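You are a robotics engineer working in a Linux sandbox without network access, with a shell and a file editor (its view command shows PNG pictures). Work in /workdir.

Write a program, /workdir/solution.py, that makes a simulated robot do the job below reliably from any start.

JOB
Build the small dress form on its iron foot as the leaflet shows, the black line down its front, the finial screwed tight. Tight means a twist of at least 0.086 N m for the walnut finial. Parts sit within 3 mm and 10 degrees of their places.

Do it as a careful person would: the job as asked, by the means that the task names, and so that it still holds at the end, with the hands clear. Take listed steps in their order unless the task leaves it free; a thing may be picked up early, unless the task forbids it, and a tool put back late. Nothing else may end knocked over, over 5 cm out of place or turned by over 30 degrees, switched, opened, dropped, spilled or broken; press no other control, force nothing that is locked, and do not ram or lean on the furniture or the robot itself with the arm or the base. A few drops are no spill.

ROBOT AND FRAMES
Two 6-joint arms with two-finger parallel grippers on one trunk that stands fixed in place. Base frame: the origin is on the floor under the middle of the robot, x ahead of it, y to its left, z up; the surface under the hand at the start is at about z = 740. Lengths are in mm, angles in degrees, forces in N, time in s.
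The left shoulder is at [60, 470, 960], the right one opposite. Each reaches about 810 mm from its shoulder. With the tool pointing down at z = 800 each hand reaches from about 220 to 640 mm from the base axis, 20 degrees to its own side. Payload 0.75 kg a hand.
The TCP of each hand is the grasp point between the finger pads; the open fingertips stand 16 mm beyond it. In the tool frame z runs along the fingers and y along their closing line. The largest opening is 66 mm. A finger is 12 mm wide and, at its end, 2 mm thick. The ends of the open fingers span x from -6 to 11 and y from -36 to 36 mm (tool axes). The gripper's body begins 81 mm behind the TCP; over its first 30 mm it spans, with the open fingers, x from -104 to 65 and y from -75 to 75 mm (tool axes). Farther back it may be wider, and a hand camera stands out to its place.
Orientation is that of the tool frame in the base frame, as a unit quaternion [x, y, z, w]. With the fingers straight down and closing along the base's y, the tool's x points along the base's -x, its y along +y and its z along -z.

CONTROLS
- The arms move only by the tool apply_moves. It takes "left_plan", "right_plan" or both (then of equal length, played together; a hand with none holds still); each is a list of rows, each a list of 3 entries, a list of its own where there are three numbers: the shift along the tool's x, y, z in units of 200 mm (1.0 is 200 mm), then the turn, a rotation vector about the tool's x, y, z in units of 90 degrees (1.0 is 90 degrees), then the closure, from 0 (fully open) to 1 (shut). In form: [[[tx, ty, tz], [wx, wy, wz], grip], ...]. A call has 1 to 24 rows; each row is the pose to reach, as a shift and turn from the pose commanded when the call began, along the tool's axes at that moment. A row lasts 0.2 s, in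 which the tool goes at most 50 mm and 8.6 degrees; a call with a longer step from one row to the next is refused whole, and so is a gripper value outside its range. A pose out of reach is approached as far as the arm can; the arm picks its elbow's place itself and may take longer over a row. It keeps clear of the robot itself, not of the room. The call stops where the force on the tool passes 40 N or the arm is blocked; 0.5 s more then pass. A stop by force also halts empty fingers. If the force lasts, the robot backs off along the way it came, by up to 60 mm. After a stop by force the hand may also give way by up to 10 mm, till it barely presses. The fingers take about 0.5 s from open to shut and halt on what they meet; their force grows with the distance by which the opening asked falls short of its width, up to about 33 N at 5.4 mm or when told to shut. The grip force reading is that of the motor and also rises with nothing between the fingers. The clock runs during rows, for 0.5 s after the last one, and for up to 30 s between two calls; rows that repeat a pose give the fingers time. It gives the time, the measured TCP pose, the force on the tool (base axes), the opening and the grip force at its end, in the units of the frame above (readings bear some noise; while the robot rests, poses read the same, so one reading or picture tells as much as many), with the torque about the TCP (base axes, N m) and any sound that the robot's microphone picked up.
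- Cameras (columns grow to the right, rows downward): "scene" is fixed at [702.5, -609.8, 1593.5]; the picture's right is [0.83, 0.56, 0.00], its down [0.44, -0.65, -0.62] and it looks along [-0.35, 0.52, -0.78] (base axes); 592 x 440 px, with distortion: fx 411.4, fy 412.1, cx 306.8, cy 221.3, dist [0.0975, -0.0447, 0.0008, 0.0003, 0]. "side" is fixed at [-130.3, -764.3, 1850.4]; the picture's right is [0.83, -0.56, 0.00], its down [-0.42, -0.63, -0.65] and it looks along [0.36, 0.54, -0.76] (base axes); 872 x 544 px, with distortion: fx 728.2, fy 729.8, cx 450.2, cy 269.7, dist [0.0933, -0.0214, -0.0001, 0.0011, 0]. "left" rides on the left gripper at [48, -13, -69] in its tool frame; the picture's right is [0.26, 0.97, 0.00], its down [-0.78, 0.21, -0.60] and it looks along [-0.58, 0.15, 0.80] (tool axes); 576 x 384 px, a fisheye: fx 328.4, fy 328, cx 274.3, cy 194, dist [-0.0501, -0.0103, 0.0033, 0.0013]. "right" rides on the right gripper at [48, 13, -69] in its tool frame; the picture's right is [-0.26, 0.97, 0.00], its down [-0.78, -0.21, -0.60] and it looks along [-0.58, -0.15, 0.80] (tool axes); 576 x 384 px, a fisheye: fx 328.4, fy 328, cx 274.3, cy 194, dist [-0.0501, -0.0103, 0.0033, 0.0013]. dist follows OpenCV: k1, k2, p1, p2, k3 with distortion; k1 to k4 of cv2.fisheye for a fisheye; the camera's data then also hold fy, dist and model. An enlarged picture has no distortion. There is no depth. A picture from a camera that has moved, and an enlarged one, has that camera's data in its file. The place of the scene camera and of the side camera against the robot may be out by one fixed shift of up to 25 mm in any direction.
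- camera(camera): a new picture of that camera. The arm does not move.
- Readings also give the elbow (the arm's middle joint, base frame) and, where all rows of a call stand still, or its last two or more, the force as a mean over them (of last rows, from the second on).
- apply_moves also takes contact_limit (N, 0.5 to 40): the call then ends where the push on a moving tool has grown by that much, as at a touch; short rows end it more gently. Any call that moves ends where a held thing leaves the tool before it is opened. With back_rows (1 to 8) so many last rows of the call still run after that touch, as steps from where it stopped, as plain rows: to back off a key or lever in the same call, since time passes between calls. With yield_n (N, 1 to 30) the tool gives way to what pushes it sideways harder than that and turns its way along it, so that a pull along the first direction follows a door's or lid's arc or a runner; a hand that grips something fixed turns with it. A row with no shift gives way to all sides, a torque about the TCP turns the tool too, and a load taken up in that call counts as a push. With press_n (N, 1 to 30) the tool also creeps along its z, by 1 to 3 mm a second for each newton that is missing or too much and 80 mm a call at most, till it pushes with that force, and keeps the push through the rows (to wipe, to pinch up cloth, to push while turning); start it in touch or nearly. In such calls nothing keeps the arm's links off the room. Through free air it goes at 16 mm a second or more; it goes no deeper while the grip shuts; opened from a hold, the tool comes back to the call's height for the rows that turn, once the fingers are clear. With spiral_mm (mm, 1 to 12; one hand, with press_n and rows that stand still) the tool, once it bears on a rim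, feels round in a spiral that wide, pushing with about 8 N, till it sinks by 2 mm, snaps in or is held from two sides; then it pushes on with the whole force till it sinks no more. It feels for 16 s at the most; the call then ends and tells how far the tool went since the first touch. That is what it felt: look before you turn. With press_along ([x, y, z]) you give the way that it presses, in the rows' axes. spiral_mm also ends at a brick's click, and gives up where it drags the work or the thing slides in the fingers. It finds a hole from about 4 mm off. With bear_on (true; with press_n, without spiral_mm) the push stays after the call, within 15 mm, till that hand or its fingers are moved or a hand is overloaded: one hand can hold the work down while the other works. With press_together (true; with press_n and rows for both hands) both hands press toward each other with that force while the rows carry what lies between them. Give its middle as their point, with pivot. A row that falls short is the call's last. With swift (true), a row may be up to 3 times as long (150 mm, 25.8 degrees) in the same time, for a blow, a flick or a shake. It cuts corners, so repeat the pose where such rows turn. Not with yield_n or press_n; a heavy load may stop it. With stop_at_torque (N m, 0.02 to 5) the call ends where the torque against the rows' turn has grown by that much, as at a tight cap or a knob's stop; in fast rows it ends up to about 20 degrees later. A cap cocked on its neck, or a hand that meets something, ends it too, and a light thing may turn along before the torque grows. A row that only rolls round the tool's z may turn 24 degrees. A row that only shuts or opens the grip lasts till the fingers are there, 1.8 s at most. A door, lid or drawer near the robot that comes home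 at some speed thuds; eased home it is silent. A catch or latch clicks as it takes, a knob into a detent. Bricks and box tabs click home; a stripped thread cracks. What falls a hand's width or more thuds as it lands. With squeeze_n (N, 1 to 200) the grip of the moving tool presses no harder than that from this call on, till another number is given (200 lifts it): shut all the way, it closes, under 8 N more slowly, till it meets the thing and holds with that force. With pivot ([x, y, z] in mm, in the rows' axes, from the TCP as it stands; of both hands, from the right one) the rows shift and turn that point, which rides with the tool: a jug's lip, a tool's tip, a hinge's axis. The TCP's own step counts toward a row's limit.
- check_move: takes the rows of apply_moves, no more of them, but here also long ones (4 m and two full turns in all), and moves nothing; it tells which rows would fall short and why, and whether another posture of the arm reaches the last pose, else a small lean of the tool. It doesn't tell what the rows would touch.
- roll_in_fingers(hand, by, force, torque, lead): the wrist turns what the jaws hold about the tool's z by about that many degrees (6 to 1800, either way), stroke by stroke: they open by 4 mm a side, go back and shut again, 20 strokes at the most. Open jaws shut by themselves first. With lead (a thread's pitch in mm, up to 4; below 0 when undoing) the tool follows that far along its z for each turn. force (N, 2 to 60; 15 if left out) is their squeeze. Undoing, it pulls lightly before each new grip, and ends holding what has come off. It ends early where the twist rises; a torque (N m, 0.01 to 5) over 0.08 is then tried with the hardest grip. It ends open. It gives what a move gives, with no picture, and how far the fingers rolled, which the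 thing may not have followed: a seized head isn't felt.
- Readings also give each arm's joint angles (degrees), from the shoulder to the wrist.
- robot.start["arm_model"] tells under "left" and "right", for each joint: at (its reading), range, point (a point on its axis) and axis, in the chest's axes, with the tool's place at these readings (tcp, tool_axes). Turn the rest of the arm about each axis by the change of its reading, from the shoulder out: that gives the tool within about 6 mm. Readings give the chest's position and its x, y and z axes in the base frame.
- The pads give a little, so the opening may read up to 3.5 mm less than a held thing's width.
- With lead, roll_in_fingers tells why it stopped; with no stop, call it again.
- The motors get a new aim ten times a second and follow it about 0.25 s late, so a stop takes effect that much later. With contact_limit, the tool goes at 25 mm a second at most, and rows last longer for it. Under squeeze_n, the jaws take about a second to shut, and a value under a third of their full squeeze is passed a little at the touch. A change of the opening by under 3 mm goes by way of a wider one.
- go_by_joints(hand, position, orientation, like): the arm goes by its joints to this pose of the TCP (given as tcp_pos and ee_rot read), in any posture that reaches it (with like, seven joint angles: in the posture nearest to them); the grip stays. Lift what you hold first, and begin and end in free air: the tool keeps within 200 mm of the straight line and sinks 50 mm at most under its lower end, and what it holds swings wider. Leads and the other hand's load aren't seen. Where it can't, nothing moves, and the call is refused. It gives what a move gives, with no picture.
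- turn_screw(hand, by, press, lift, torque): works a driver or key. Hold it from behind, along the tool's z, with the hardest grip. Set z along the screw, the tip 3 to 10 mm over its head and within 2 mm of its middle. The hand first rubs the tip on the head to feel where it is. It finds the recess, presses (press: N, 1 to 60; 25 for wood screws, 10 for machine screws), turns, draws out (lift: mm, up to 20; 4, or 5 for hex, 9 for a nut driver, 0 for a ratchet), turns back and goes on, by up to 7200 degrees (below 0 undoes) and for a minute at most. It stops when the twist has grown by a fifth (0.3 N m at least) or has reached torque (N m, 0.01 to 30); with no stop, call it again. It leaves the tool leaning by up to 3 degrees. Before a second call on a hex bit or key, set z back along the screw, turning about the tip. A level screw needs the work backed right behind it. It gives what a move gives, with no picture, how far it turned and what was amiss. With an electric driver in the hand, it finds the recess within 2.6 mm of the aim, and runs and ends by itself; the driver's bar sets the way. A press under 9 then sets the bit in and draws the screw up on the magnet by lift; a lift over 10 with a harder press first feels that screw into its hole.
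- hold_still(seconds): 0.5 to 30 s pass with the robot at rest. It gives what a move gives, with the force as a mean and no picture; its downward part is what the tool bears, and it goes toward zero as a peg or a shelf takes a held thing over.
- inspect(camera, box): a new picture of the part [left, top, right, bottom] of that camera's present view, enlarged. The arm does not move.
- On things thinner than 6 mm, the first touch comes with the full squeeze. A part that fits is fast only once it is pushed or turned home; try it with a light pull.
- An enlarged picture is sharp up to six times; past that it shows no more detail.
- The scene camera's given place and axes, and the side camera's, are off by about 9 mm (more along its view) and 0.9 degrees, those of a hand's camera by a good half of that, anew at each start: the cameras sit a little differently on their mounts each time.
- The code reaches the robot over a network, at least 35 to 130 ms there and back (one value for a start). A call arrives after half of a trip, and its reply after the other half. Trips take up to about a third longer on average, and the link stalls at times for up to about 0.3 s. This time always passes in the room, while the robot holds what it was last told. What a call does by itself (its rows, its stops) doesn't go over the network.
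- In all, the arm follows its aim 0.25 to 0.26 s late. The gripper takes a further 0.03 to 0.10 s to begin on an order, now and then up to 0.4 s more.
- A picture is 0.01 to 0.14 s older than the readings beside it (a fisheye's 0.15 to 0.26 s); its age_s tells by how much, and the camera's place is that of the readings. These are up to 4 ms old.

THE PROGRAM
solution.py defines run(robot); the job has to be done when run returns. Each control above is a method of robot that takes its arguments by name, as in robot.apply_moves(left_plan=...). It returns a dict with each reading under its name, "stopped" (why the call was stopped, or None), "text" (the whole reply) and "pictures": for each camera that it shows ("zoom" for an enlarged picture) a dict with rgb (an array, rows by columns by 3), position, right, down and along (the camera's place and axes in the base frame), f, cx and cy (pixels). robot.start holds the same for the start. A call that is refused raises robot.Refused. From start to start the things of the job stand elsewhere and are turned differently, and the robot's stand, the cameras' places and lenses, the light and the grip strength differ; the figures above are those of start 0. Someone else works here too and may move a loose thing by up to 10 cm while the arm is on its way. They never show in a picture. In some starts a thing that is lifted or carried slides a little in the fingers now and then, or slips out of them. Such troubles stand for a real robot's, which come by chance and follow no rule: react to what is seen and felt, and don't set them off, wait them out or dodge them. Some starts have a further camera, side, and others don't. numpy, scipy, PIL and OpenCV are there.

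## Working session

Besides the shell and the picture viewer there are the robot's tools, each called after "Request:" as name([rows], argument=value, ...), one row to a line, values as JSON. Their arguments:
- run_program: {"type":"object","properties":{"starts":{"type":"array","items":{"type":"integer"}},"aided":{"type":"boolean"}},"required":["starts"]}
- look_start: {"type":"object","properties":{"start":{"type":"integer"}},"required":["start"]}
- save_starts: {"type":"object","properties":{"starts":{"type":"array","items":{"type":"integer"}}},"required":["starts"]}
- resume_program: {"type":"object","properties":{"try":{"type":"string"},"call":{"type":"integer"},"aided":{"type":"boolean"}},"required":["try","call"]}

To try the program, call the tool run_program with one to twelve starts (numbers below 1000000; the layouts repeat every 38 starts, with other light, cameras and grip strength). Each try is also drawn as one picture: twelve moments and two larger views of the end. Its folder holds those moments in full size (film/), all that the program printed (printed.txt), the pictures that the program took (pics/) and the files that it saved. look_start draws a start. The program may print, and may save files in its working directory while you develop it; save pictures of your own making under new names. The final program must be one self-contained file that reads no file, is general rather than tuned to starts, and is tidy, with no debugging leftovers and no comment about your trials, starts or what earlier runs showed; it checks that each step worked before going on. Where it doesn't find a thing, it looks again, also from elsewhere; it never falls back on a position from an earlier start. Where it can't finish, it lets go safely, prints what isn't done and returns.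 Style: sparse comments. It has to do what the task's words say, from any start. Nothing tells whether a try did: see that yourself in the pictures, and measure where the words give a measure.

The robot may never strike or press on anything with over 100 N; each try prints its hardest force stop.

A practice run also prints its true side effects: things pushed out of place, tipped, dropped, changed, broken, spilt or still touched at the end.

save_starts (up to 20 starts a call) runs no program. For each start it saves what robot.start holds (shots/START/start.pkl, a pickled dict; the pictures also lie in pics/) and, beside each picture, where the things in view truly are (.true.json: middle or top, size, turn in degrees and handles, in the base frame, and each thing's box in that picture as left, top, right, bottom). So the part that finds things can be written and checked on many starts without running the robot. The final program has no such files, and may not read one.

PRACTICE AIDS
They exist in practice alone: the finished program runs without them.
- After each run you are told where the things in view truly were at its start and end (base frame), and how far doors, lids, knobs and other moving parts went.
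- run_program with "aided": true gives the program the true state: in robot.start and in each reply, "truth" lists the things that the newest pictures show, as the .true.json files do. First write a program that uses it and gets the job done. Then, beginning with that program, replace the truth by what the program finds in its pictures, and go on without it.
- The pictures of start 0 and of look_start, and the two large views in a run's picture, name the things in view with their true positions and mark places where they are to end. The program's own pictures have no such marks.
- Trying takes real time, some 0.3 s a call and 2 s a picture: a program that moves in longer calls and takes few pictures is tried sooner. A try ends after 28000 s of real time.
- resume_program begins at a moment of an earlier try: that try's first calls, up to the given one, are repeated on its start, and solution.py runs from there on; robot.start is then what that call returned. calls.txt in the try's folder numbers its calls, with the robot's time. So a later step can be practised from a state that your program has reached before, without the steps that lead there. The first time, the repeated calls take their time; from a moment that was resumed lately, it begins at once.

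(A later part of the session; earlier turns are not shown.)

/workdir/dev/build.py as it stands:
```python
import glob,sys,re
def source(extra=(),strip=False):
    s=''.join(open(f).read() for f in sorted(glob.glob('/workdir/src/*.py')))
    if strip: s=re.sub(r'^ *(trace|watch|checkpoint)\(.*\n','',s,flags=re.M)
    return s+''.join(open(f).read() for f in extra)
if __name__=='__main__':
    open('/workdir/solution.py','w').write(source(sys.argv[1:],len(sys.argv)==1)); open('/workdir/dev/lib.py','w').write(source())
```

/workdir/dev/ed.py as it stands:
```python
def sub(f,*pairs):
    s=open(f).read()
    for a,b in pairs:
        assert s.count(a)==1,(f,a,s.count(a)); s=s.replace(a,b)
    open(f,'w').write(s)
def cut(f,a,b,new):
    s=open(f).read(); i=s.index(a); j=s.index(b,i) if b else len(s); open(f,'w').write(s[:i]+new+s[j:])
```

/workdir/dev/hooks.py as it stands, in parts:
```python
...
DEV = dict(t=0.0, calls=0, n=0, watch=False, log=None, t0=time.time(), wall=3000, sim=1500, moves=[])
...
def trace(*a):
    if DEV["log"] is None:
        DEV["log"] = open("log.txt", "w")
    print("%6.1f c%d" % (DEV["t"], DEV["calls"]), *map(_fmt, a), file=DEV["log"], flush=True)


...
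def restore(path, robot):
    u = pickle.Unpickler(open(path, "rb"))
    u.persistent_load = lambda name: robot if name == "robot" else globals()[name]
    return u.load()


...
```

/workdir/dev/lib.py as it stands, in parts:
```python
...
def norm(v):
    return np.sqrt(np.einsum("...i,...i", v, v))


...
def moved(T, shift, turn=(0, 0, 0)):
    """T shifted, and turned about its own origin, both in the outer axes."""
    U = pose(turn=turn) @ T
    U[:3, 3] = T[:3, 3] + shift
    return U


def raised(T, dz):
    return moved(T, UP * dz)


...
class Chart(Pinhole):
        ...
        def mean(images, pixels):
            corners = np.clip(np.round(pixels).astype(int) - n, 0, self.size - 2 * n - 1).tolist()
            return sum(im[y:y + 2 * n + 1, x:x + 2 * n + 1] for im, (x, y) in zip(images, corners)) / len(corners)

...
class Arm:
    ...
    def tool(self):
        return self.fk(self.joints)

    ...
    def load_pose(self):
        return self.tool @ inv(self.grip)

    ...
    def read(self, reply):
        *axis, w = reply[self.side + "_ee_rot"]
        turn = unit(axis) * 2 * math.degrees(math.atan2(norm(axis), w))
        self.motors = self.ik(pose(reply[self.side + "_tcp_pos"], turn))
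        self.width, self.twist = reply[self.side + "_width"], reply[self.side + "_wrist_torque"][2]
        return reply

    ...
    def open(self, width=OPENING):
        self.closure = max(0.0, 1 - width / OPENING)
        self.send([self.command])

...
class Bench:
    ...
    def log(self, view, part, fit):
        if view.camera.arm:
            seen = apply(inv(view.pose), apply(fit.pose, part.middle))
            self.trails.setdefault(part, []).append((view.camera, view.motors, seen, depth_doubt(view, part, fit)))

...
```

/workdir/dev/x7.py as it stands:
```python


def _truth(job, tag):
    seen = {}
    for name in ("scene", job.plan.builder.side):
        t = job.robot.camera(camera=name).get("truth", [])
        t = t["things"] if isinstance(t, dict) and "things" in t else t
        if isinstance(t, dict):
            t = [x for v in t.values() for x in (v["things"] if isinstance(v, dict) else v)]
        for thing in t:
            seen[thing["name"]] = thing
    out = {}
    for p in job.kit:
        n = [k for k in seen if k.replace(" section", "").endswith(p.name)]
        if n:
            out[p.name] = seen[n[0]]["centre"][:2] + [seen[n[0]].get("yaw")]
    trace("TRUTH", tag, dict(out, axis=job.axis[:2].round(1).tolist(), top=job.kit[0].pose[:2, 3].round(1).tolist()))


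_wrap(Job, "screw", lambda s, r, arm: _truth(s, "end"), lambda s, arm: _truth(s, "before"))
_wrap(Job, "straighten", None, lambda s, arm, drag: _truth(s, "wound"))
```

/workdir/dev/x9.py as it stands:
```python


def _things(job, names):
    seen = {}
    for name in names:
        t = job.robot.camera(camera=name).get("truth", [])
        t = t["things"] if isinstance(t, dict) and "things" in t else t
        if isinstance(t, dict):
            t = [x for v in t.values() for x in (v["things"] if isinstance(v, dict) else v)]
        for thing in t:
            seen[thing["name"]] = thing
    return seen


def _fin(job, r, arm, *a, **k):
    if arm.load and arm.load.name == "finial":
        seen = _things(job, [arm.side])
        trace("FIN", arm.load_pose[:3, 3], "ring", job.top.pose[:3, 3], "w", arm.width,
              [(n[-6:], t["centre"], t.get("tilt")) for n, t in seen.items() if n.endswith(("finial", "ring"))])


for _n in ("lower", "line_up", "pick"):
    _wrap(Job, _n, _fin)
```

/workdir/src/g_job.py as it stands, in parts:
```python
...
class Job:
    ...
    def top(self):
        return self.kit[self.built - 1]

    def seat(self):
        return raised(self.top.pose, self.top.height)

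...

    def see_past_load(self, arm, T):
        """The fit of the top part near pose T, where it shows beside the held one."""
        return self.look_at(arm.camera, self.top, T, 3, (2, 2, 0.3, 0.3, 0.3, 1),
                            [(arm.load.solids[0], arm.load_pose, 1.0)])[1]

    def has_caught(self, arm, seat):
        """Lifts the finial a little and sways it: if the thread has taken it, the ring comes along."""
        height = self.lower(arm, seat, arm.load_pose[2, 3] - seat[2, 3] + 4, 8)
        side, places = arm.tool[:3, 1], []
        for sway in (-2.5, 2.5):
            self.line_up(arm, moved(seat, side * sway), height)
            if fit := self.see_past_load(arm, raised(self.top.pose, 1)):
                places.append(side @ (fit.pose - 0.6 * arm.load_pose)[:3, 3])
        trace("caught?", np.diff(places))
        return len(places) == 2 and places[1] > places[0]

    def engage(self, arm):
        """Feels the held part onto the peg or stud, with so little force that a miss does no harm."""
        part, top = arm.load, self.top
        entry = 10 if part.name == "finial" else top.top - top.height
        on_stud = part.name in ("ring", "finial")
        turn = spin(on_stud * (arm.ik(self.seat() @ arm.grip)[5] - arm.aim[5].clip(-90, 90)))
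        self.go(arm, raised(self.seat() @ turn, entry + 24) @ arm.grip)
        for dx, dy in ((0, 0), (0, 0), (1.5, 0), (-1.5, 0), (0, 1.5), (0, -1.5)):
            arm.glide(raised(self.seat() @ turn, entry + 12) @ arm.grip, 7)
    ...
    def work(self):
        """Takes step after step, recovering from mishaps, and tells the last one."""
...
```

View /tmp/m.png

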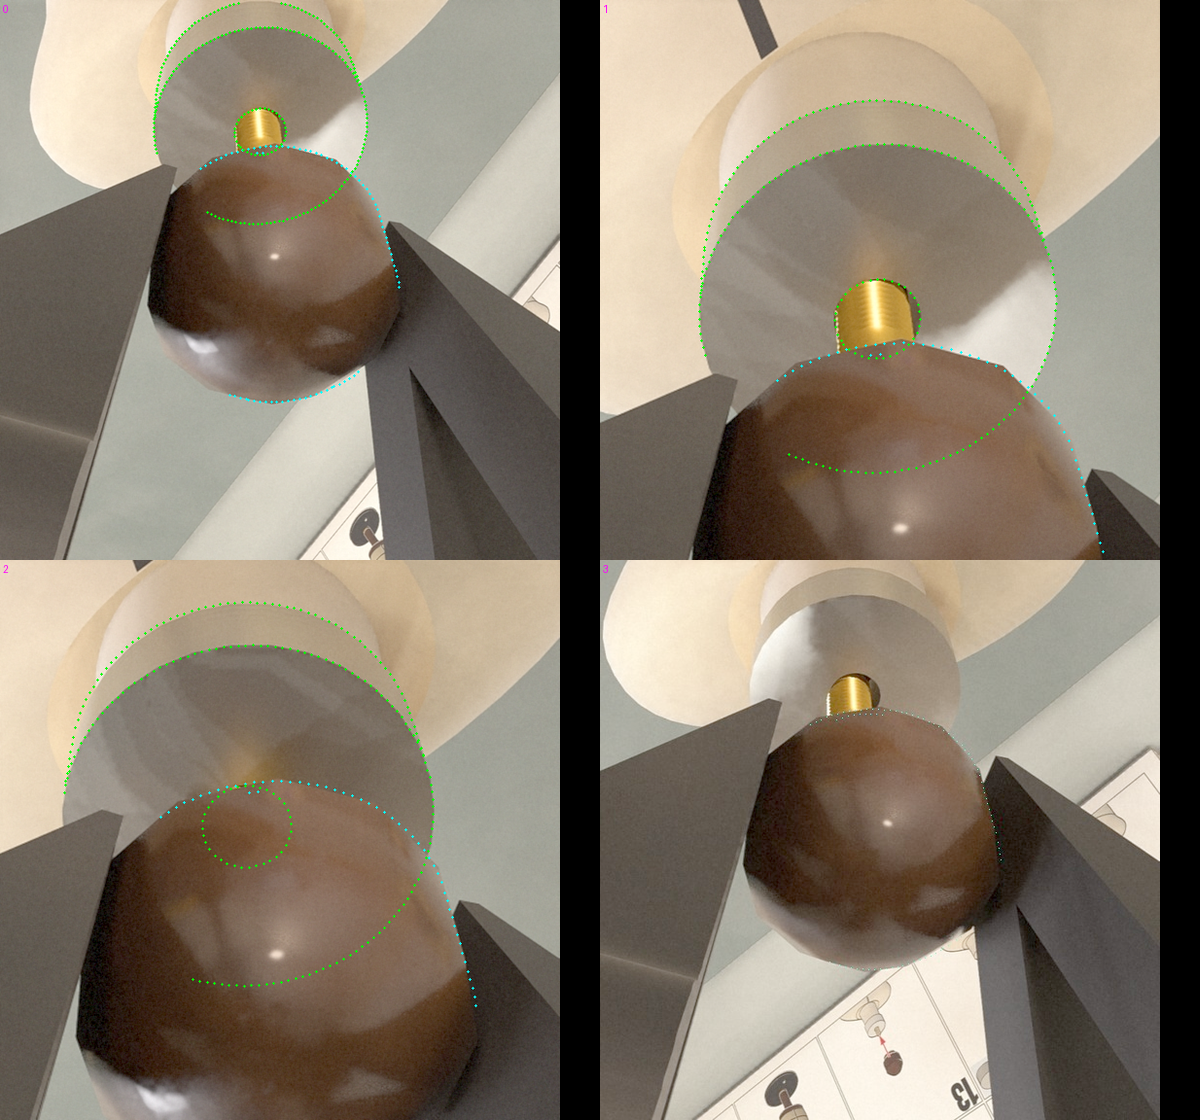

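```bash
cd /workdir && cat > dev/finials.py <<'EOF'
import glob,re,sys
for f in sorted(glob.glob('/workdir/runs/%s_*/log.txt'%sys.argv[1])):
    L=open(f).read().splitlines(); out=[]; on=False
    for l in L:
        w=l.split(None,2)[-1]
        if '== TAKE' in l: on='finial' in l; out=[]
        if not on: continue
        v=re.findall(r'\[([^\]]*)\]',l)
        if w.startswith('closed'): out.append('cl'+v[0].split()[2])
        if w.startswith('look') and len(out)<3 and 'finial' in w and v: out.append('ld(%s)'%','.join(v[0].split()))
        if w.startswith('lower'): out.append('L%s:%s'%(w.split()[1],v[0].split()[2]))
        if w.startswith('engaged'): out.append('E'+v[0].split()[2])
        if w.startswith('caught'): out.append(w)
        if w.startswith('final') and v: out.append('final'+v[0].split()[2])
    print(f.split('/')[-2],*out)
EOF
python3 dev/finials.py '02[0-8]'
```

```text
020_start15 ld(-0.7,1.2,-0.4) cl-0.6 ld(0.1,0.,-0.5) L5:5.6 E5.5 L3:5.4
020_start16 ld(-0.5,-0.6,1.5) cl-1.9 ld(-0.2,-0.,2.6) L5:5.3 E5.6 L3:5.1
020_start38 ld(0.3,0.,0.2) cl-0.6 ld(0.6,0.2,-1.2) L5:8.1 L4:4.4 E4.5 L3:4.3
020_start39 ld(0.1,-0.,0.6) cl-1.5 ld(0.1,0.2,0.3) L5:5.2 E5.4 L3:5.1
020_start4 ld(0.7,-0.4,0.3) cl-1.5 ld(-0.,-0.3,0.4) L5:8.8 L4:6.4 E5.8 L3:3.9
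020_start44 ld(1.1,0.2,1.3) cl-0.5 ld(-0.2,-0.5,2.9) L5:6.2 E6. L3:4.6
020_start46 ld(0.1,0.4,-1.) cl-1.6 ld(0.3,-0.,-1.) L5:5.5 E5.6 L3:5.1
020_start48 ld(0.4,0.2,0.5) cl-1.1 ld(0.9,0.1,1.5) L5:5.6 E6. L3:5.3
020_start49 ld(0.6,0.8,1.3) cl0.3 ld(-0.,0.4,2.1) L5:6.1 E6.1 L3:5.6
020_start51 ld(1.3,-0.1,0.6) cl-1.3 ld(-0.5,-0.1,-1.1) L5:5.4 E5.7 L3:5.6
020_start52 ld(2.2,-1.9,-0.6) cl-1.5 ld(-0.1,0.2,-0.1) L5:6.8 E6.9 L3:5.1
020_start55 ld(-1.7,1.2,-1.2) cl0.2 ld(0.,-0.4,1.9) L5:5.7 E5.1 L3:4.9Traceback (most recent call last):
  File "/workdir/dev/finials.py", line 5, in <module>
    w=l.split(None,2)[-1]
      ~~~~~~~~~~~~~~~^^^^
IndexError: list index out of range
```

```bash
cd /workdir && sed -i 's/L=open(f).read().splitlines()/L=[l for l in open(f).read().splitlines() if l.strip()]/' dev/finials.py && python3 dev/finials.py '02[1-8]' | sed 's/ld([^)]*) cl/cl/'
```

```text
021_start55
022_start55 cl0.3 ld(0.2,0.,0.1) L5:5. E5. L3:4.9
023_start55 cl-1.5 ld(0.2,-0.1,0.) L5:5. E4.8 L3:4.7
024_start77 cl-0.8 ld(0.,-0.1,1.2) L5:5.8 E5.6 L3:5.2
024_start78 cl0.3 ld(0.8,0.6,-1.9) L5:5.9 E5.8 L3:3.8
024_start79 cl-1.5 ld(-0.,0.4,-1.3) L5:5.6 E5.7 L3:5.6
024_start80 cl-1.9 ld(0.2,-0.4,0.1) L5:5.7 E5.5 L3:5.4
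024_start81 cl-0.9 ld(0.1,-0.1,-0.9) L5:4.9 E5.4 L3:5.3
024_start82
024_start83 cl-0. ld(-0.2,0.1,0.7) L5:5.5 E5.4 L3:5.2
024_start84
024_start85 cl-1.2 ld(1.8,-1.3,-1.2) L5:8.6 L4:8. L1:2.8 E5. L3:4.9
024_start86 cl-0.5 ld(0.,-0.3,1.3) L5:5.3 E5.6 L3:5.5
024_start87 cl0.7 ld(0.2,-0.2,1.) L5:5.5 E5.7 L3:5.4
024_start88 cl-1.7 ld(-1.7,-1.,1.9) L5:5.6 E5.4 L3:5.2
025_start76 cl-0.7 ld(0.2,0.4,0.6) L5:8.7 L4:8.5 L1:7.1 L12.1:8. L5:7.7 L4:5.1 E5.6 L3:5.5 final-1.
025_start79 cl-1. ld(0.3,0.1,-0.8) L5:5.2 E5.5 L3:5.5 final-1.7
025_start82 cl0. ld(0.4,0.4,0.6) L5:5.4 E5.3 L3:5.1 final-1.5
025_start83 cl-0.1 ld(-0.1,0.,0.3) L5:9.3 L4:11.1 L1:5.3 E5.2 L3:7.3 final-1.5
025_start84 cl-0.3 ld(0.3,0.2,-0.6) L5:8.5 L4:8.7 L1:7.9 L12.9:9.3 L5:5.1 E5.1 L3:5.2 final-1.1
025_start89 cl-0.7 ld(-0.3,0.4,0.3) L5:5. E4.5 L3:4.3 final-1.4
025_start90 cl1.5 ld(0.8,-1.2,-0.) L5:4.8 E5. L3:4.3 final-2.4
025_start91 cl-0.3 ld(0.1,0.,-1.6) L5:5.8 E5.8 L3:5.9 final-2.1
025_start92 cl2.5 ld(-0.,0.4,4.7) L5:5.2 E5.3 L3:5.3 final-1.4
025_start93 cl-1. ld(0.1,-0.3,-0.4) L5:5. E5.4 L3:5.4 final-1.
025_start94 cl-2.2 ld(-0.3,0.3,0.9) L5:9.1 L4:8.9 L1:8.3 L13.3:10.6 L5:9.5 L4:9.1 L1:9. L14.0:11.9 L5:9.5 L4:9.7 L1:9. L14.0:11.2 L5:9.6 L4:9.2 L1:9.1 L14.1:11.3 L5:5.4 E5.6 L3:5.5 final-0.7
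025_start95 cl0.6 ld(1.,-0.2,0.5) L5:5.5 E5.3 L3:5.3 final-1.9
027_start20
028_start20
028_start27 cl-2.5 ld(-0.3,0.,0.9) L5:6.5 E6.8 L3:5.5 final-1.9
```

```bash
cd /workdir && python3 - <<'EOF'
import glob,re,collections,numpy as np
S=collections.defaultdict(list); A=collections.defaultdict(list); M=collections.defaultdict(list)
for f in sorted(glob.glob('/workdir/runs/02[0458]_*/log.txt')):
    cur=None
    for l in open(f):
        w=l.split()
        if len(w)<4: continue
        v=re.findall(r'\[([^\]]*)\]',l)
        if w[2]=='SEATED' and v: S[w[3]].append(float(v[0].split()[2]))
        if w[2]=='afloat': A[w[3]].append(float(w[4]))
        if w[3]=='TAKE': cur=w[4]
        if w[2]=='lower' and w[3]=='-9': M[cur].append(float(v[0].split()[2]))
for k in A:
    s=np.array(S.get(k,[0])); a=np.array(A[k]); m=np.array(M.get(k,[0])); print('%-9s seated dz %5.2f +- %.2f   afloat %5.2f +- %.2f  pressed %5.2f +- %.2f n %d'%(k,np.median(s),s.std(),np.median(a),a.std(),np.median(m),m.std(),len(s)))
EOF
sed -n '/TAKE finial/,/twist/p' runs/025_start94/log.txt | cut -c1-150 | tail -45
```

```text
hip       seated dz -0.40 +- 0.20   afloat  0.60 +- 1.19  pressed -0.50 +- 0.22 n 38
foot      seated dz  0.00 +- 0.00   afloat  0.70 +- 1.13  pressed  0.00 +- 0.00 n 1
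column    seated dz  1.30 +- 0.24   afloat  1.20 +- 1.14  pressed  0.70 +- 0.29 n 38
plate     seated dz -0.60 +- 0.25   afloat  0.60 +- 1.70  pressed -0.90 +- 0.31 n 38
hem       seated dz  0.00 +- 0.16   afloat  0.30 +- 1.01  pressed -0.40 +- 0.22 n 38
belly     seated dz  0.10 +- 0.18   afloat  0.30 +- 1.09  pressed -0.20 +- 0.20 n 38
waist     seated dz  0.10 +- 0.20   afloat  0.55 +- 1.02  pressed -0.30 +- 0.18 n 38
rib       seated dz -0.20 +- 0.20   afloat  0.20 +- 0.94  pressed -0.40 +- 0.22 n 38
bust      seated dz  0.00 +- 0.16   afloat  0.05 +- 1.31  pressed -0.40 +- 0.21 n 38
shoulder  seated dz -0.10 +- 0.25   afloat  0.10 +- 1.03  pressed -0.40 +- 0.24 n 38
neck      seated dz -0.50 +- 0.24   afloat  0.35 +- 1.17  pressed -0.60 +- 0.30 n 38
ring      seated dz  0.40 +- 0.25   afloat  0.70 +- 0.92  pressed -0.10 +- 0.43 n 37
finial    seated dz  0.00 +- 0.00   afloat  0.00 +- 1.24  pressed  0.00 +- 0.00 n 1
 690.6 c426 == TAKE finial left grip(z15 y-57 l0 o49) [409.8  51.4 750.3]
 694.4 c428 look 71 left finial q0.87 s1.00 [1.3 0.1 0.2] [ 0.  -0.2 -1. ]
 694.4 c428 afloat finial 0.0
 698.8 c431 closed w 24.2 [-0.7  2.5 -2.2] [ 0.3  0.3 -0.1]
 704.5 c435 look 72 left finial q0.79 s0.61 [-0.3  0.3  0.9] [-0.  0.  0.]
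 704.5 c436 look 73 left ring q0.93 s0.68 [-0.2  0.   0. ] [0.1 0.  0. ]
 709.6 c439 lower 5 0 [ 1.2 -1.1  9.1] [0.5 0.4 0.2]
 713.0 c440 lower 4 3 [ 0.7 -1.5  8.9] [ 0.8  0.9 -0. ]
 716.5 c441 lower 1 5 [0.3 0.5 8.3] [1.3 1.2 0.5]
 718.9 c442 lower 13.3 0.0 [-2.2  0.9 10.6] [1.  1.1 0.1]
 718.9 c443 look 74 left ring q0.83 s0.49 [-0.6  0.3 -0. ] [0. 0. 0.]
 718.9 c444 look 75 left ring q0.76 s0.47 [ 1.2  0.4 -0. ] [-0. -0.  0.]
 721.6 c447 look 76 left finial q0.73 s0.61 [-0.1  0.2  0.7] [-0. -0. -0.]
 721.6 c448 look 77 left ring q0.93 s0.70 [-0.5  0.   0.1] [0.1 0.  0. ]
 726.7 c451 lower 5 0 [ 0.2 -0.2  9.5] [ 0.4  0.9 -0.2]
 730.1 c452 lower 4 3 [ 1.5 -0.9  9.1] [0.5 0.7 0.3]
 733.5 c453 lower 1 5 [ 0.6 -0.   9. ] [0.9 1.1 0.4]
 736.0 c454 lower 14.0 0.0 [-1.1  0.7 11.9] [ 0.7  1.  -0. ]
 736.0 c455 look 78 left ring q0.86 s0.52 [-0.3  0.6  0. ] [0.1 0.  0. ]
 736.0 c456 look 79 left ring q0.71 s0.51 [ 0.5  0.3 -0. ] [-0. -0.  0.]
 738.6 c459 look 80 left finial q0.73 s0.61 [-0.1  0.1  0.3] [0. 0. 0.]
 738.6 c460 look 81 left ring q0.93 s0.69 [-0.1  0.7  0. ] [0.1 0.  0. ]
 743.6 c463 lower 5 0 [ 0.5 -1.1  9.5] [ 0.5  0.5 -0.1]
 747.1 c464 lower 4 3 [ 1.5 -1.1  9.7] [0.8 0.5 0.3]
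 750.5 c465 lower 1 5 [ 0.1 -0.6  9. ] [1.1 1.1 0.2]
 753.0 c466 lower 14.0 0.0 [-2.7  2.  11.2] [ 1.3  1.2 -0. ]
 753.0 c467 look 82 left ring q0.85 s0.49 [-0.1  0.1  0. ] [0. 0. 0.]
 753.0 c468 look 83 left ring q0.78 s0.48 [ 2.1 -2.2 -0. ] [-0.1 -0.1 -0. ]
 755.6 c471 look 84 left finial q0.74 s0.62 [ 0.  -0.1 -0.1] [ 0.  0. -0.]
 755.6 c472 look 85 left ring q0.91 s0.70 [-1.  0. -0.] [0.1 0.  0. ]
 760.7 c475 lower 5 0 [ 1.5 -1.1  9.6] [0.5 1.1 0. ]
 764.1 c476 lower 4 3 [ 1.3 -0.9  9.2] [0.5 1.2 0.5]
 767.6 c477 lower 1 5 [ 1.4 -1.5  9.1] [ 0.5  1.4 -0. ]
 770.0 c478 lower 14.1 0.0 [-2.7  2.1 11.3] [ 1.   1.8 -0.1]
 770.0 c479 look 86 left ring q0.78 s0.43 [0.4 0.5 0. ] [0. 0. 0.]
 770.0 c480 look 87 left ring q0.73 s0.42 [ 3.7 -2.7 -0. ] [-0.1 -0.1  0. ]
 772.6 c483 look 88 left finial q0.71 s0.62 [ 0.1 -0.2 -0.3] [-0.  0.  0.]
 772.6 c484 look 89 left ring q0.92 s0.73 [0.4 0.4 0. ] [0.1 0.  0. ]
 777.7 c487 lower 5 0 [ 1.  -0.7  5.4] [0.8 0.7 0. ]
 777.7 c488 look 90 left finial q0.76 s0.62 [-0.   0.1  0.1] [0. 0. 0.]
 777.7 c488 engaged? [ 0.9 -0.6  5.6] [0.8 0.7 0. ]
 780.5 c489 lower 3 0.0 [ 1.  -1.2  5.5] [0.8 0.9 0. ]
 783.1 c493 TRUTH before {'foot': [424.0, 213.0, 123.0], 'column': [424.0, 214.0, 123.0], 'plate': [423.0, 213.0, 119.0], 'hem': [423.0, 213.0, 120.0]
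 788.4 c497 look 91 left finial q0.79 s1.00 [-2.6  0.3 -0.6] [-1.7  0.2 -1.4]
 794.1 c501 twist 0.06 -63.2 25.0
```

```bash
cd /workdir && python3 - <<'EOF'
import glob,re,collections,numpy as np
np.set_printoptions(precision=1,suppress=True)
R=collections.defaultdict(list)
for f in sorted(glob.glob('/workdir/runs/02[0458]_*/log.txt')):
    cur=None
    for l in open(f):
        w=l.split()
        if len(w)<4: continue
        v=[np.array(x.split(),float) for x in re.findall(r'\[([-\d. ]*)\]',l)]
        if w[2]=='site': sh=np.array([60,470 if w[3]=='left' else -470]); u=v[0][:2]-sh; u/=np.linalg.norm(u); M=np.array([u,[-u[1],u[0]]])
        if w[3]=='TAKE': cur=w[4]; first=True
        if w[2]=='lower' and w[4]=='0' and first:
            first=False; R[cur].append([*M@v[0][:2],v[0][2]-float(w[3])])
for k,r in R.items():
    r=np.array(r); miss=r[:,2]>2
    print('%-9s hit n%d'%(k,(~miss).sum()),r[~miss].mean(0),r[~miss].std(0),'miss n%d'%miss.sum(),r[miss][:,:2].round(1).tolist() if k in('ring','finial') else '')
EOF
cat dev/x6.py | head -30; ls runs/028_start27/state | tail -4; sed -n '410,416p' runs/028_start27/calls.txt
```

```text
column    hit n24 [-0.5 -0.   0.9] [0.3 0.3 0.7] miss n14 
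plate     hit n36 [-1.1  0.1 -0. ] [0.8 0.4 1.1] miss n3 
hem       hit n34 [-0.9 -0.  -0.2] [1.1 0.4 1.2] miss n4 
hip       hit n36 [-0.4  0.   0.2] [0.9 0.4 0.9] miss n2 
belly     hit n33 [-0.4  0.   0.1] [0.6 0.3 0.9] miss n5 
waist     hit n34 [-0.1  0.   0.3] [0.8 0.4 1.2] miss n4 
rib       hit n33 [-0.  -0.1 -0.1] [0.7 0.4 1.1] miss n5 
bust      hit n37 [ 0.7 -0.  -0.3] [0.6 0.4 1.3] miss n1 
shoulder  hit n34 [ 0.7 -0.  -0.3] [0.7 0.4 1.1] miss n4 
neck      hit n30 [ 1.  -0.  -0.5] [0.8 0.3 1.3] miss n8 
ring      hit n35 [ 1.2  0.  -0.3] [0.9 0.4 1.2] miss n3 [[4.1, 0.2], [2.8, 0.2], [0.4, 0.2]]
finial    hit n30 [ 1.4 -0.1  0.5] [0.6 0.4 0.5] miss n7 [[0.9, -0.3], [2.7, 0.0], [2.8, -0.1], [4.1, -0.2], [-2.3, -0.5], [1.9, -0.4], [1.6, -0.2]]


DEV.update(wall=1500, sim=1e9)


def _yaws(job, tag):
    seen = {}
    for name in ("scene", "left", "right"):
        t = job.robot.camera(camera=name)["truth"]
        t = t["things"] if isinstance(t, dict) and "things" in t else t
        if isinstance(t, dict):
            t = [x for v in t.values() for x in (v["things"] if isinstance(v, dict) else v)]
        for thing in t:
            seen[thing["name"]] = thing
    out = []
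    for p in job.kit:
        n = [k for k in seen if k.replace(" section", "").endswith(p.name)]
        out.append(seen[n[0]].get("yaw") if n else None)
    trace("YAWS", tag, out)


def main(robot):
    job = restore("/workdir/runs/020_start55/state/0414_step.pkl", robot)
    arm = job.plan.builder
    run_down = job.run_down

    def rd(a):
        r = run_down(a)
        _yaws(job, "down")
        roll = arm.roll
0358_step.pkl
0373_step.pkl
0396_step.pkl
0413_step.pkl
410 596.6 s apply_moves
411 597.6 s apply_moves
412 599.1 s apply_moves
413 600.1 s apply_moves
414 602.9 s apply_moves
415 602.9 s inspect
416 604.1 s apply_moves
```

```bash
cd /workdir && python3 - <<'EOF'
import sys; sys.path.insert(0,'dev')
from ed import *
cut('src/g_job.py','    def has_caught(','    def engage(','''    def has_caught(self, arm, seat):
        """Lifts the finial a little and sways it: if the thread has taken it, the ring comes along."""
        height = self.lower(arm, seat, arm.load_pose[2, 3] - seat[2, 3] + 7.5, 14)
        side, places = arm.tool[:3, 1], []
        for sway in (-2.5, 2.5):
            self.line_up(arm, moved(seat, side * sway), height)
            if fit := self.see_past_load(arm, raised(self.top.pose, 1), 7):
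                places.append(side @ (fit.pose - arm.load_pose / 2)[:3, 3])
        trace("caught?", np.diff(places))
        return len(places) == 2 and places[1] > places[0] + 0.5

''')
sub('src/g_job.py',('def see_past_load(self, arm, T):','def see_past_load(self, arm, T, radius=3):'),
('self.top, T, 3, (2, 2, 0.3','self.top, T, radius, (2, 2, 0.3'))
EOF
cat > dev/x10.py <<'EOF'


DEV.update(wall=1500, sim=1e9)


def main(robot):
    job = restore("/workdir/runs/028_start27/state/0413_step.pkl", robot)
    for a in job.arms:
        a.mirror = 1 if a.side == "right" else -1
    lower, line_up, n = job.lower, job.line_up, [0]
    wrong = [(0, 4.5, 0), (-3, -2, 0), (2.5, 0, 0), (0, 0, 0)]

    def low(arm, T, height, entry=0.0, stir=0.0):
        if entry != 10 or n[0] >= len(wrong):
            return lower(arm, T, height, entry, stir)
        h = lower(arm, moved(T, wrong[n[0]]), height, entry, stir)
        n[0] += stir == 5
        return 9

    job.lower = low
    print(job.work(), job.tight)


DEV["main"] = main
EOF
python3 dev/build.py dev/hooks.py dev/x7.py dev/x9.py dev/x10.py
```

```text
(no output)
```

Request:
resume_program(try="028_start27", call=413, aided=true)

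```text
start 27: the program ran to its end; ended at 600 s after 0 calls; force stops 0; side effects: none; picture: runs/030_start27/film.png
truly, at the start (base frame, mm): black iron foot middle [578.0, 100.0, 763.0], turned -113.0 degrees; walnut column middle [332.0, 274.0, 781.0], turned -99.0 degrees; walnut hem plate middle [603.0, 380.0, 760.0], turned -1.0 degrees; linen hem section middle [486.0, -315.0, 763.0], turned -133.0 degrees; linen hip section middle [464.0, 280.0, 765.0], turned -90.0 degrees; linen belly section middle [376.0, 41.0, 765.0], turned -86.0 degrees; linen waist section middle [395.0, 366.0, 765.0], turned 5.0 degrees; linen rib section middle [334.0, -135.0, 765.0], turned 1.0 degrees; linen bust section middle [367.0, 446.0, 765.0], turned 171.0 degrees; linen shoulder section middle [481.0, -66.0, 765.0], turned 99.0 degrees; linen neck middle [621.0, -29.0, 769.0], turned 69.0 degrees; silver neck ring middle [379.0, -308.0, 751.0], turned 90.0 degrees; walnut finial middle [414.0, 127.0, 761.0], turned -148.0 degrees; dress form work board middle [462.0, 90.0, 744.0], turned -90.0 degrees
truly, at the end (base frame, mm): black iron foot middle [447.0, 245.0, 763.0], turned -113.0 degrees; walnut column middle [447.0, 245.0, 801.0], turned -113.0 degrees; walnut hem plate middle [449.0, 244.0, 835.0], turned -114.0 degrees; linen hem section middle [450.0, 244.0, 853.0], turned -113.0 degrees; linen hip section middle [449.0, 244.0, 877.0], turned -113.0 degrees; linen belly section middle [448.0, 244.0, 901.0], turned -114.0 degrees; linen waist section middle [447.0, 245.0, 925.0], turned -114.0 degrees; linen rib section middle [445.0, 246.0, 949.0], turned -114.0 degrees; linen bust section middle [444.0, 247.0, 973.0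], turned -114.0 degrees; linen shoulder section middle [447.0, 246.0, 997.0], turned -114.0 degrees; linen neck middle [449.0, 245.0, 1024.0], turned -114.0 degrees; silver neck ring middle [450.0, 245.0, 1029.0], turned -88.0 degrees; walnut finial middle [422.0, 67.0, 761.0], turned -160.0 degrees; dress form work board middle [462.0, 90.0, 744.0], turned -90.0 degrees; dress form leaflet middle [791.0, 24.0, 873.0], turned -87.0 degrees
```

```bash
cd /workdir && d=$(ls -d runs/030*); grep -v "twist\|TRUTH" $d/log.txt | sed "s/ring \[[^]]*\] w/w/; s/[(),']//g" | cut -c1-150 | head -90
```

```text
   0.0 c0 Traceback most recent call last:
  File "solution.py" line 2175 in run
    DEV.get"main" _runSpyrobot
    ~~~~~~~~~~~~~~~~~~~~~^^^^^^^^^^^^
  File "solution.py" line 2246 in main
    printjob.work job.tight
          ~~~~~~~~^^
  File "solution.py" line 2002 in work
    checkpointself "step"
    ~~~~~~~~~~^^^^^^^^^^^^^^
  File "solution.py" line 2160 in checkpoint
    _Pickleropen"state/%04d_%s.pkl" % DEV["calls"] tag "wb".dumpjob
    ~~~~~~~~~~~~~~~~~~~~~~~~~~~~~~~~~~~~~~~~~~~~~~~~~~~~~~~~~~~~~~~~~~~~^^^^^
AttributeError: Cant get local object main.<locals>.low

   0.0 c0 END cpu 1 wall 658
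```

```bash
cd /workdir && ls && cat dev/x10.py && cat dev/hooks.py && cat dev/build.py
```

```text
__pycache__
dev
pics
runs
shots
solution.py
src
start0


DEV.update(wall=1500, sim=1e9)


def main(robot):
    job = restore("/workdir/runs/028_start27/state/0413_step.pkl", robot)
    for a in job.arms:
        a.mirror = 1 if a.side == "right" else -1
    lower, line_up, n = job.lower, job.line_up, [0]
    wrong = [(0, 4.5, 0), (-3, -2, 0), (2.5, 0, 0), (0, 0, 0)]

    def low(arm, T, height, entry=0.0, stir=0.0):
        if entry != 10 or n[0] >= len(wrong):
            return lower(arm, T, height, entry, stir)
        h = lower(arm, moved(T, wrong[n[0]]), height, entry, stir)
        n[0] += stir == 5
        return 9

    job.lower = low
    print(job.work(), job.tight)


DEV["main"] = main


# ---------------------------------------------------------------- DEV HOOKS
import os, pickle, time, traceback
np.set_printoptions(precision=1, suppress=True, linewidth=220)
DEV = dict(t=0.0, calls=0, n=0, watch=False, log=None, t0=time.time(), wall=3000, sim=1500, moves=[])


class Halt(BaseException):
    pass


def _fmt(v):
    return "%.1f" % v if isinstance(v, (float, np.floating)) else str(v)


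def trace(*a):
    if DEV["log"] is None:
        DEV["log"] = open("log.txt", "w")
    print("%6.1f c%d" % (DEV["t"], DEV["calls"]), *map(_fmt, a), file=DEV["log"], flush=True)


def save(tag, im):
    os.makedirs("v", exist_ok=True)
    DEV["n"] += 1
    cv2.imwrite("v/%03d_%s.jpg" % (DEV["n"], tag), im[..., ::-1], [1, 92])
    return DEV["n"]


def watch(job, tag):
    if DEV["watch"]:
        v = job.fixed[0].take(job.seat()[:3, 3] + UP * 10, 70)
        trace("watch", save("w_%s_%s" % (job.kit[min(job.built, 12)].name, tag), v.rgb))


def _over(view, items):
    im = np.ascontiguousarray(view.rgb).copy()
    for part, T, col in items:
        p, px, _ = view.outline(part, T, 260)
        for x, y in np.round(px[view.clear(p)]).astype(int):
            im[y, x] = col
    return im


class Spy:
    def __init__(self, robot):
        self._r, self.start, self.Refused = robot, robot.start, robot.Refused

    def __getattr__(self, name):
        f = getattr(self._r, name)

        def call(**k):
            if DEV["calls"] <= 1:
                DEV["t0"] = time.time()
            if time.time() - DEV["t0"] > DEV["wall"] or DEV["t"] > DEV["sim"] or os.path.exists("/workdir/STOP"):
                raise Halt()
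            r = f(**k)
            DEV["calls"] += 1
            DEV["t"] = r.get("time", DEV["t"])
            DEV["last"] = r
            if r.get("stopped"):
                trace("STOPPED", name, r["stopped"])
            for line in r["text"].splitlines():
                if "sound" in line.lower() or "heard" in line.lower():
                    trace("SOUND", line)
            return r
        return call


def _wrap(cls, name, after=None, before=None):
    f = getattr(cls, name)

    def g(self, *a, **k):
        if before:
            before(self, *a, **k)
        r = f(self, *a, **k)
        if after:
            after(self, r, *a, **k)
        return r
    setattr(cls, name, g)


def _looked(job, r, camera, part, T, *a, **k):
    view, fit = r
    if view is None:
        return trace("look", part.name, "NO VIEW")
    n = save(part.name, _over(view, [(part, fit.pose, (0, 255, 255))] if fit else [(part, T, (255, 0, 255))]))
    if not fit or fit.quality < SURE or DEV.get("keep"):
        pickle.dump(dict(rgb=view.rgb, f=view.f, centre=view.centre, pose=view.pose, T=T, name=part.name, args=(a[:2], {}),
                         fingers=[b[1] for b in view.blockers], poses=[p.pose for p in job.kit]), open("v/%03d.pkl" % n, "wb"))
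    trace("look", n, camera.name, part.name, *(("q%.2f s%.2f" % (fit.quality, fit.share), *gap(T, fit.pose)) if fit else ("NONE",)))


def _surveyed(job, r):
    for a in job.arms:
        trace("cal", a.side, a.offset, a.camera.error, job.bench.table)
    for p in job.kit + [job.bench.board, job.bench.leaflet]:
        trace(" ", p.name, *((p.pose[:3, 3], yaw_of(p.pose), tilt_of(p.pose)) if p.pose is not None else ("MISSING",)))


def _grip(g):
    return "grip(z%.0f y%.0f l%.0f o%.0f)" % (g.point[2], bearing(g.pose[:3, 1]) - 90, g.lean, g.opening)


_wrap(View, "__init__", lambda s, r, picture, *a: setattr(s, "rgb", picture["rgb"]))
_wrap(Job, "look_at", _looked)
_wrap(Job, "survey", _surveyed)
_wrap(Job, "close_on", lambda s, r, arm, part, grip: trace("closed w", arm.width, *gap(part.pose @ grip.pose, arm.tool)),
      lambda s, arm, part, grip: trace("== TAKE", part.name, arm.side, _grip(grip), part.pose[:3, 3]))
_wrap(Job, "put", None, lambda s, arm, T: trace("put", T[:3, 3], tilt_of(T)))
_wrap(Planner, "choose_site", lambda s, r: trace("site", s.builder.side, s.site[:3, 3], s.dock))
_wrap(Arm, "send", lambda s, r, *a, **k: DEV["moves"].append(dict(c=DEV["calls"], side=s.side, command=s.command, motors=s.motors, aim=s.aim - s.offset, trend=s.trend, sag=s.sag, n=len(a[0]), load=s.load and s.load.name, force=r[s.side + "_wrist_force"], torque=r[s.side + "_wrist_torque"], who=[f.name for f in traceback.extract_stack()[-9:] if f.name not in ("g", "<lambda>")])))
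_wrap(Job, "hunt", lambda s, r, parts, near=None: parts and trace("hunted", [(p.name, p.pose is not None and (p.pose[:3, 3], round(tilt_of(p.pose)))) for p in parts]))


def _scanned(bench, hits, view, parts, beyond=60, tumbled=False):
    if beyond > 60 and DEV.setdefault("scans", 0) < 30:
        DEV["scans"] += 1
        n = save("scan", _over(view, [(p, f.pose, (0, 255, 255)) for p, f in hits]))
        pickle.dump(dict(rgb=view.rgb, f=view.f, centre=view.centre, pose=view.pose, names=[p.name for p in parts],
                         fingers=[b[1] for b in view.blockers], poses=[p.pose for p in bench.kit], board=bench.board.pose,
                         leaflet=bench.leaflet.pose, table=bench.table), open("v/%03d.pkl" % n, "wb"))
        trace("scan", n, view.camera.name, *["%s q%.2f t%d %s;" % (p.name, f.quality, tilt_of(f.pose), f.pose[:3, 3].round()) for p, f in hits])


_wrap(Bench, "scan", _scanned)


class _Pickler(pickle.Pickler):
    def persistent_id(self, o):
        if isinstance(o, Spy):
            return "robot"
        return o.__name__ if isinstance(o, type) and globals().get(o.__name__) is o else None


def checkpoint(job, tag):
    os.makedirs("state", exist_ok=True)
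    cams = job.fixed + [a.camera for a in job.arms]
    for c in cams:
        c.lens = dict(c.lens, rgb=np.zeros(c.lens["rgb"].shape[:2] + (0,)))
    _Pickler(open("state/%04d_%s.pkl" % (DEV["calls"], tag), "wb")).dump(job)


def restore(path, robot):
    u = pickle.Unpickler(open(path, "rb"))
    u.persistent_load = lambda name: robot if name == "robot" else globals()[name]
    return u.load()


_run = run


def run(robot):
    try:
        pickle.dump(robot.start, open("start.pkl", "wb"))
        DEV.get("main", _run)(Spy(robot))
    except Halt:
        trace("HALT")
    except Exception:
        trace(traceback.format_exc())
    pickle.dump(DEV["moves"], open("moves.pkl", "wb"))
    trace("END cpu %.0f wall %.0f" % (time.process_time(), time.time() - DEV["t0"]))
import glob,sys,re
def source(extra=(),strip=False):
    s=''.join(open(f).read() for f in sorted(glob.glob('/workdir/src/*.py')))
    if strip: s=re.sub(r'^ *(trace|watch|checkpoint)\(.*\n','',s,flags=re.M)
    return s+''.join(open(f).read() for f in extra)
if __name__=='__main__':
    open('/workdir/solution.py','w').write(source(sys.argv[1:],len(sys.argv)==1)); open('/workdir/dev/lib.py','w').write(source())
```

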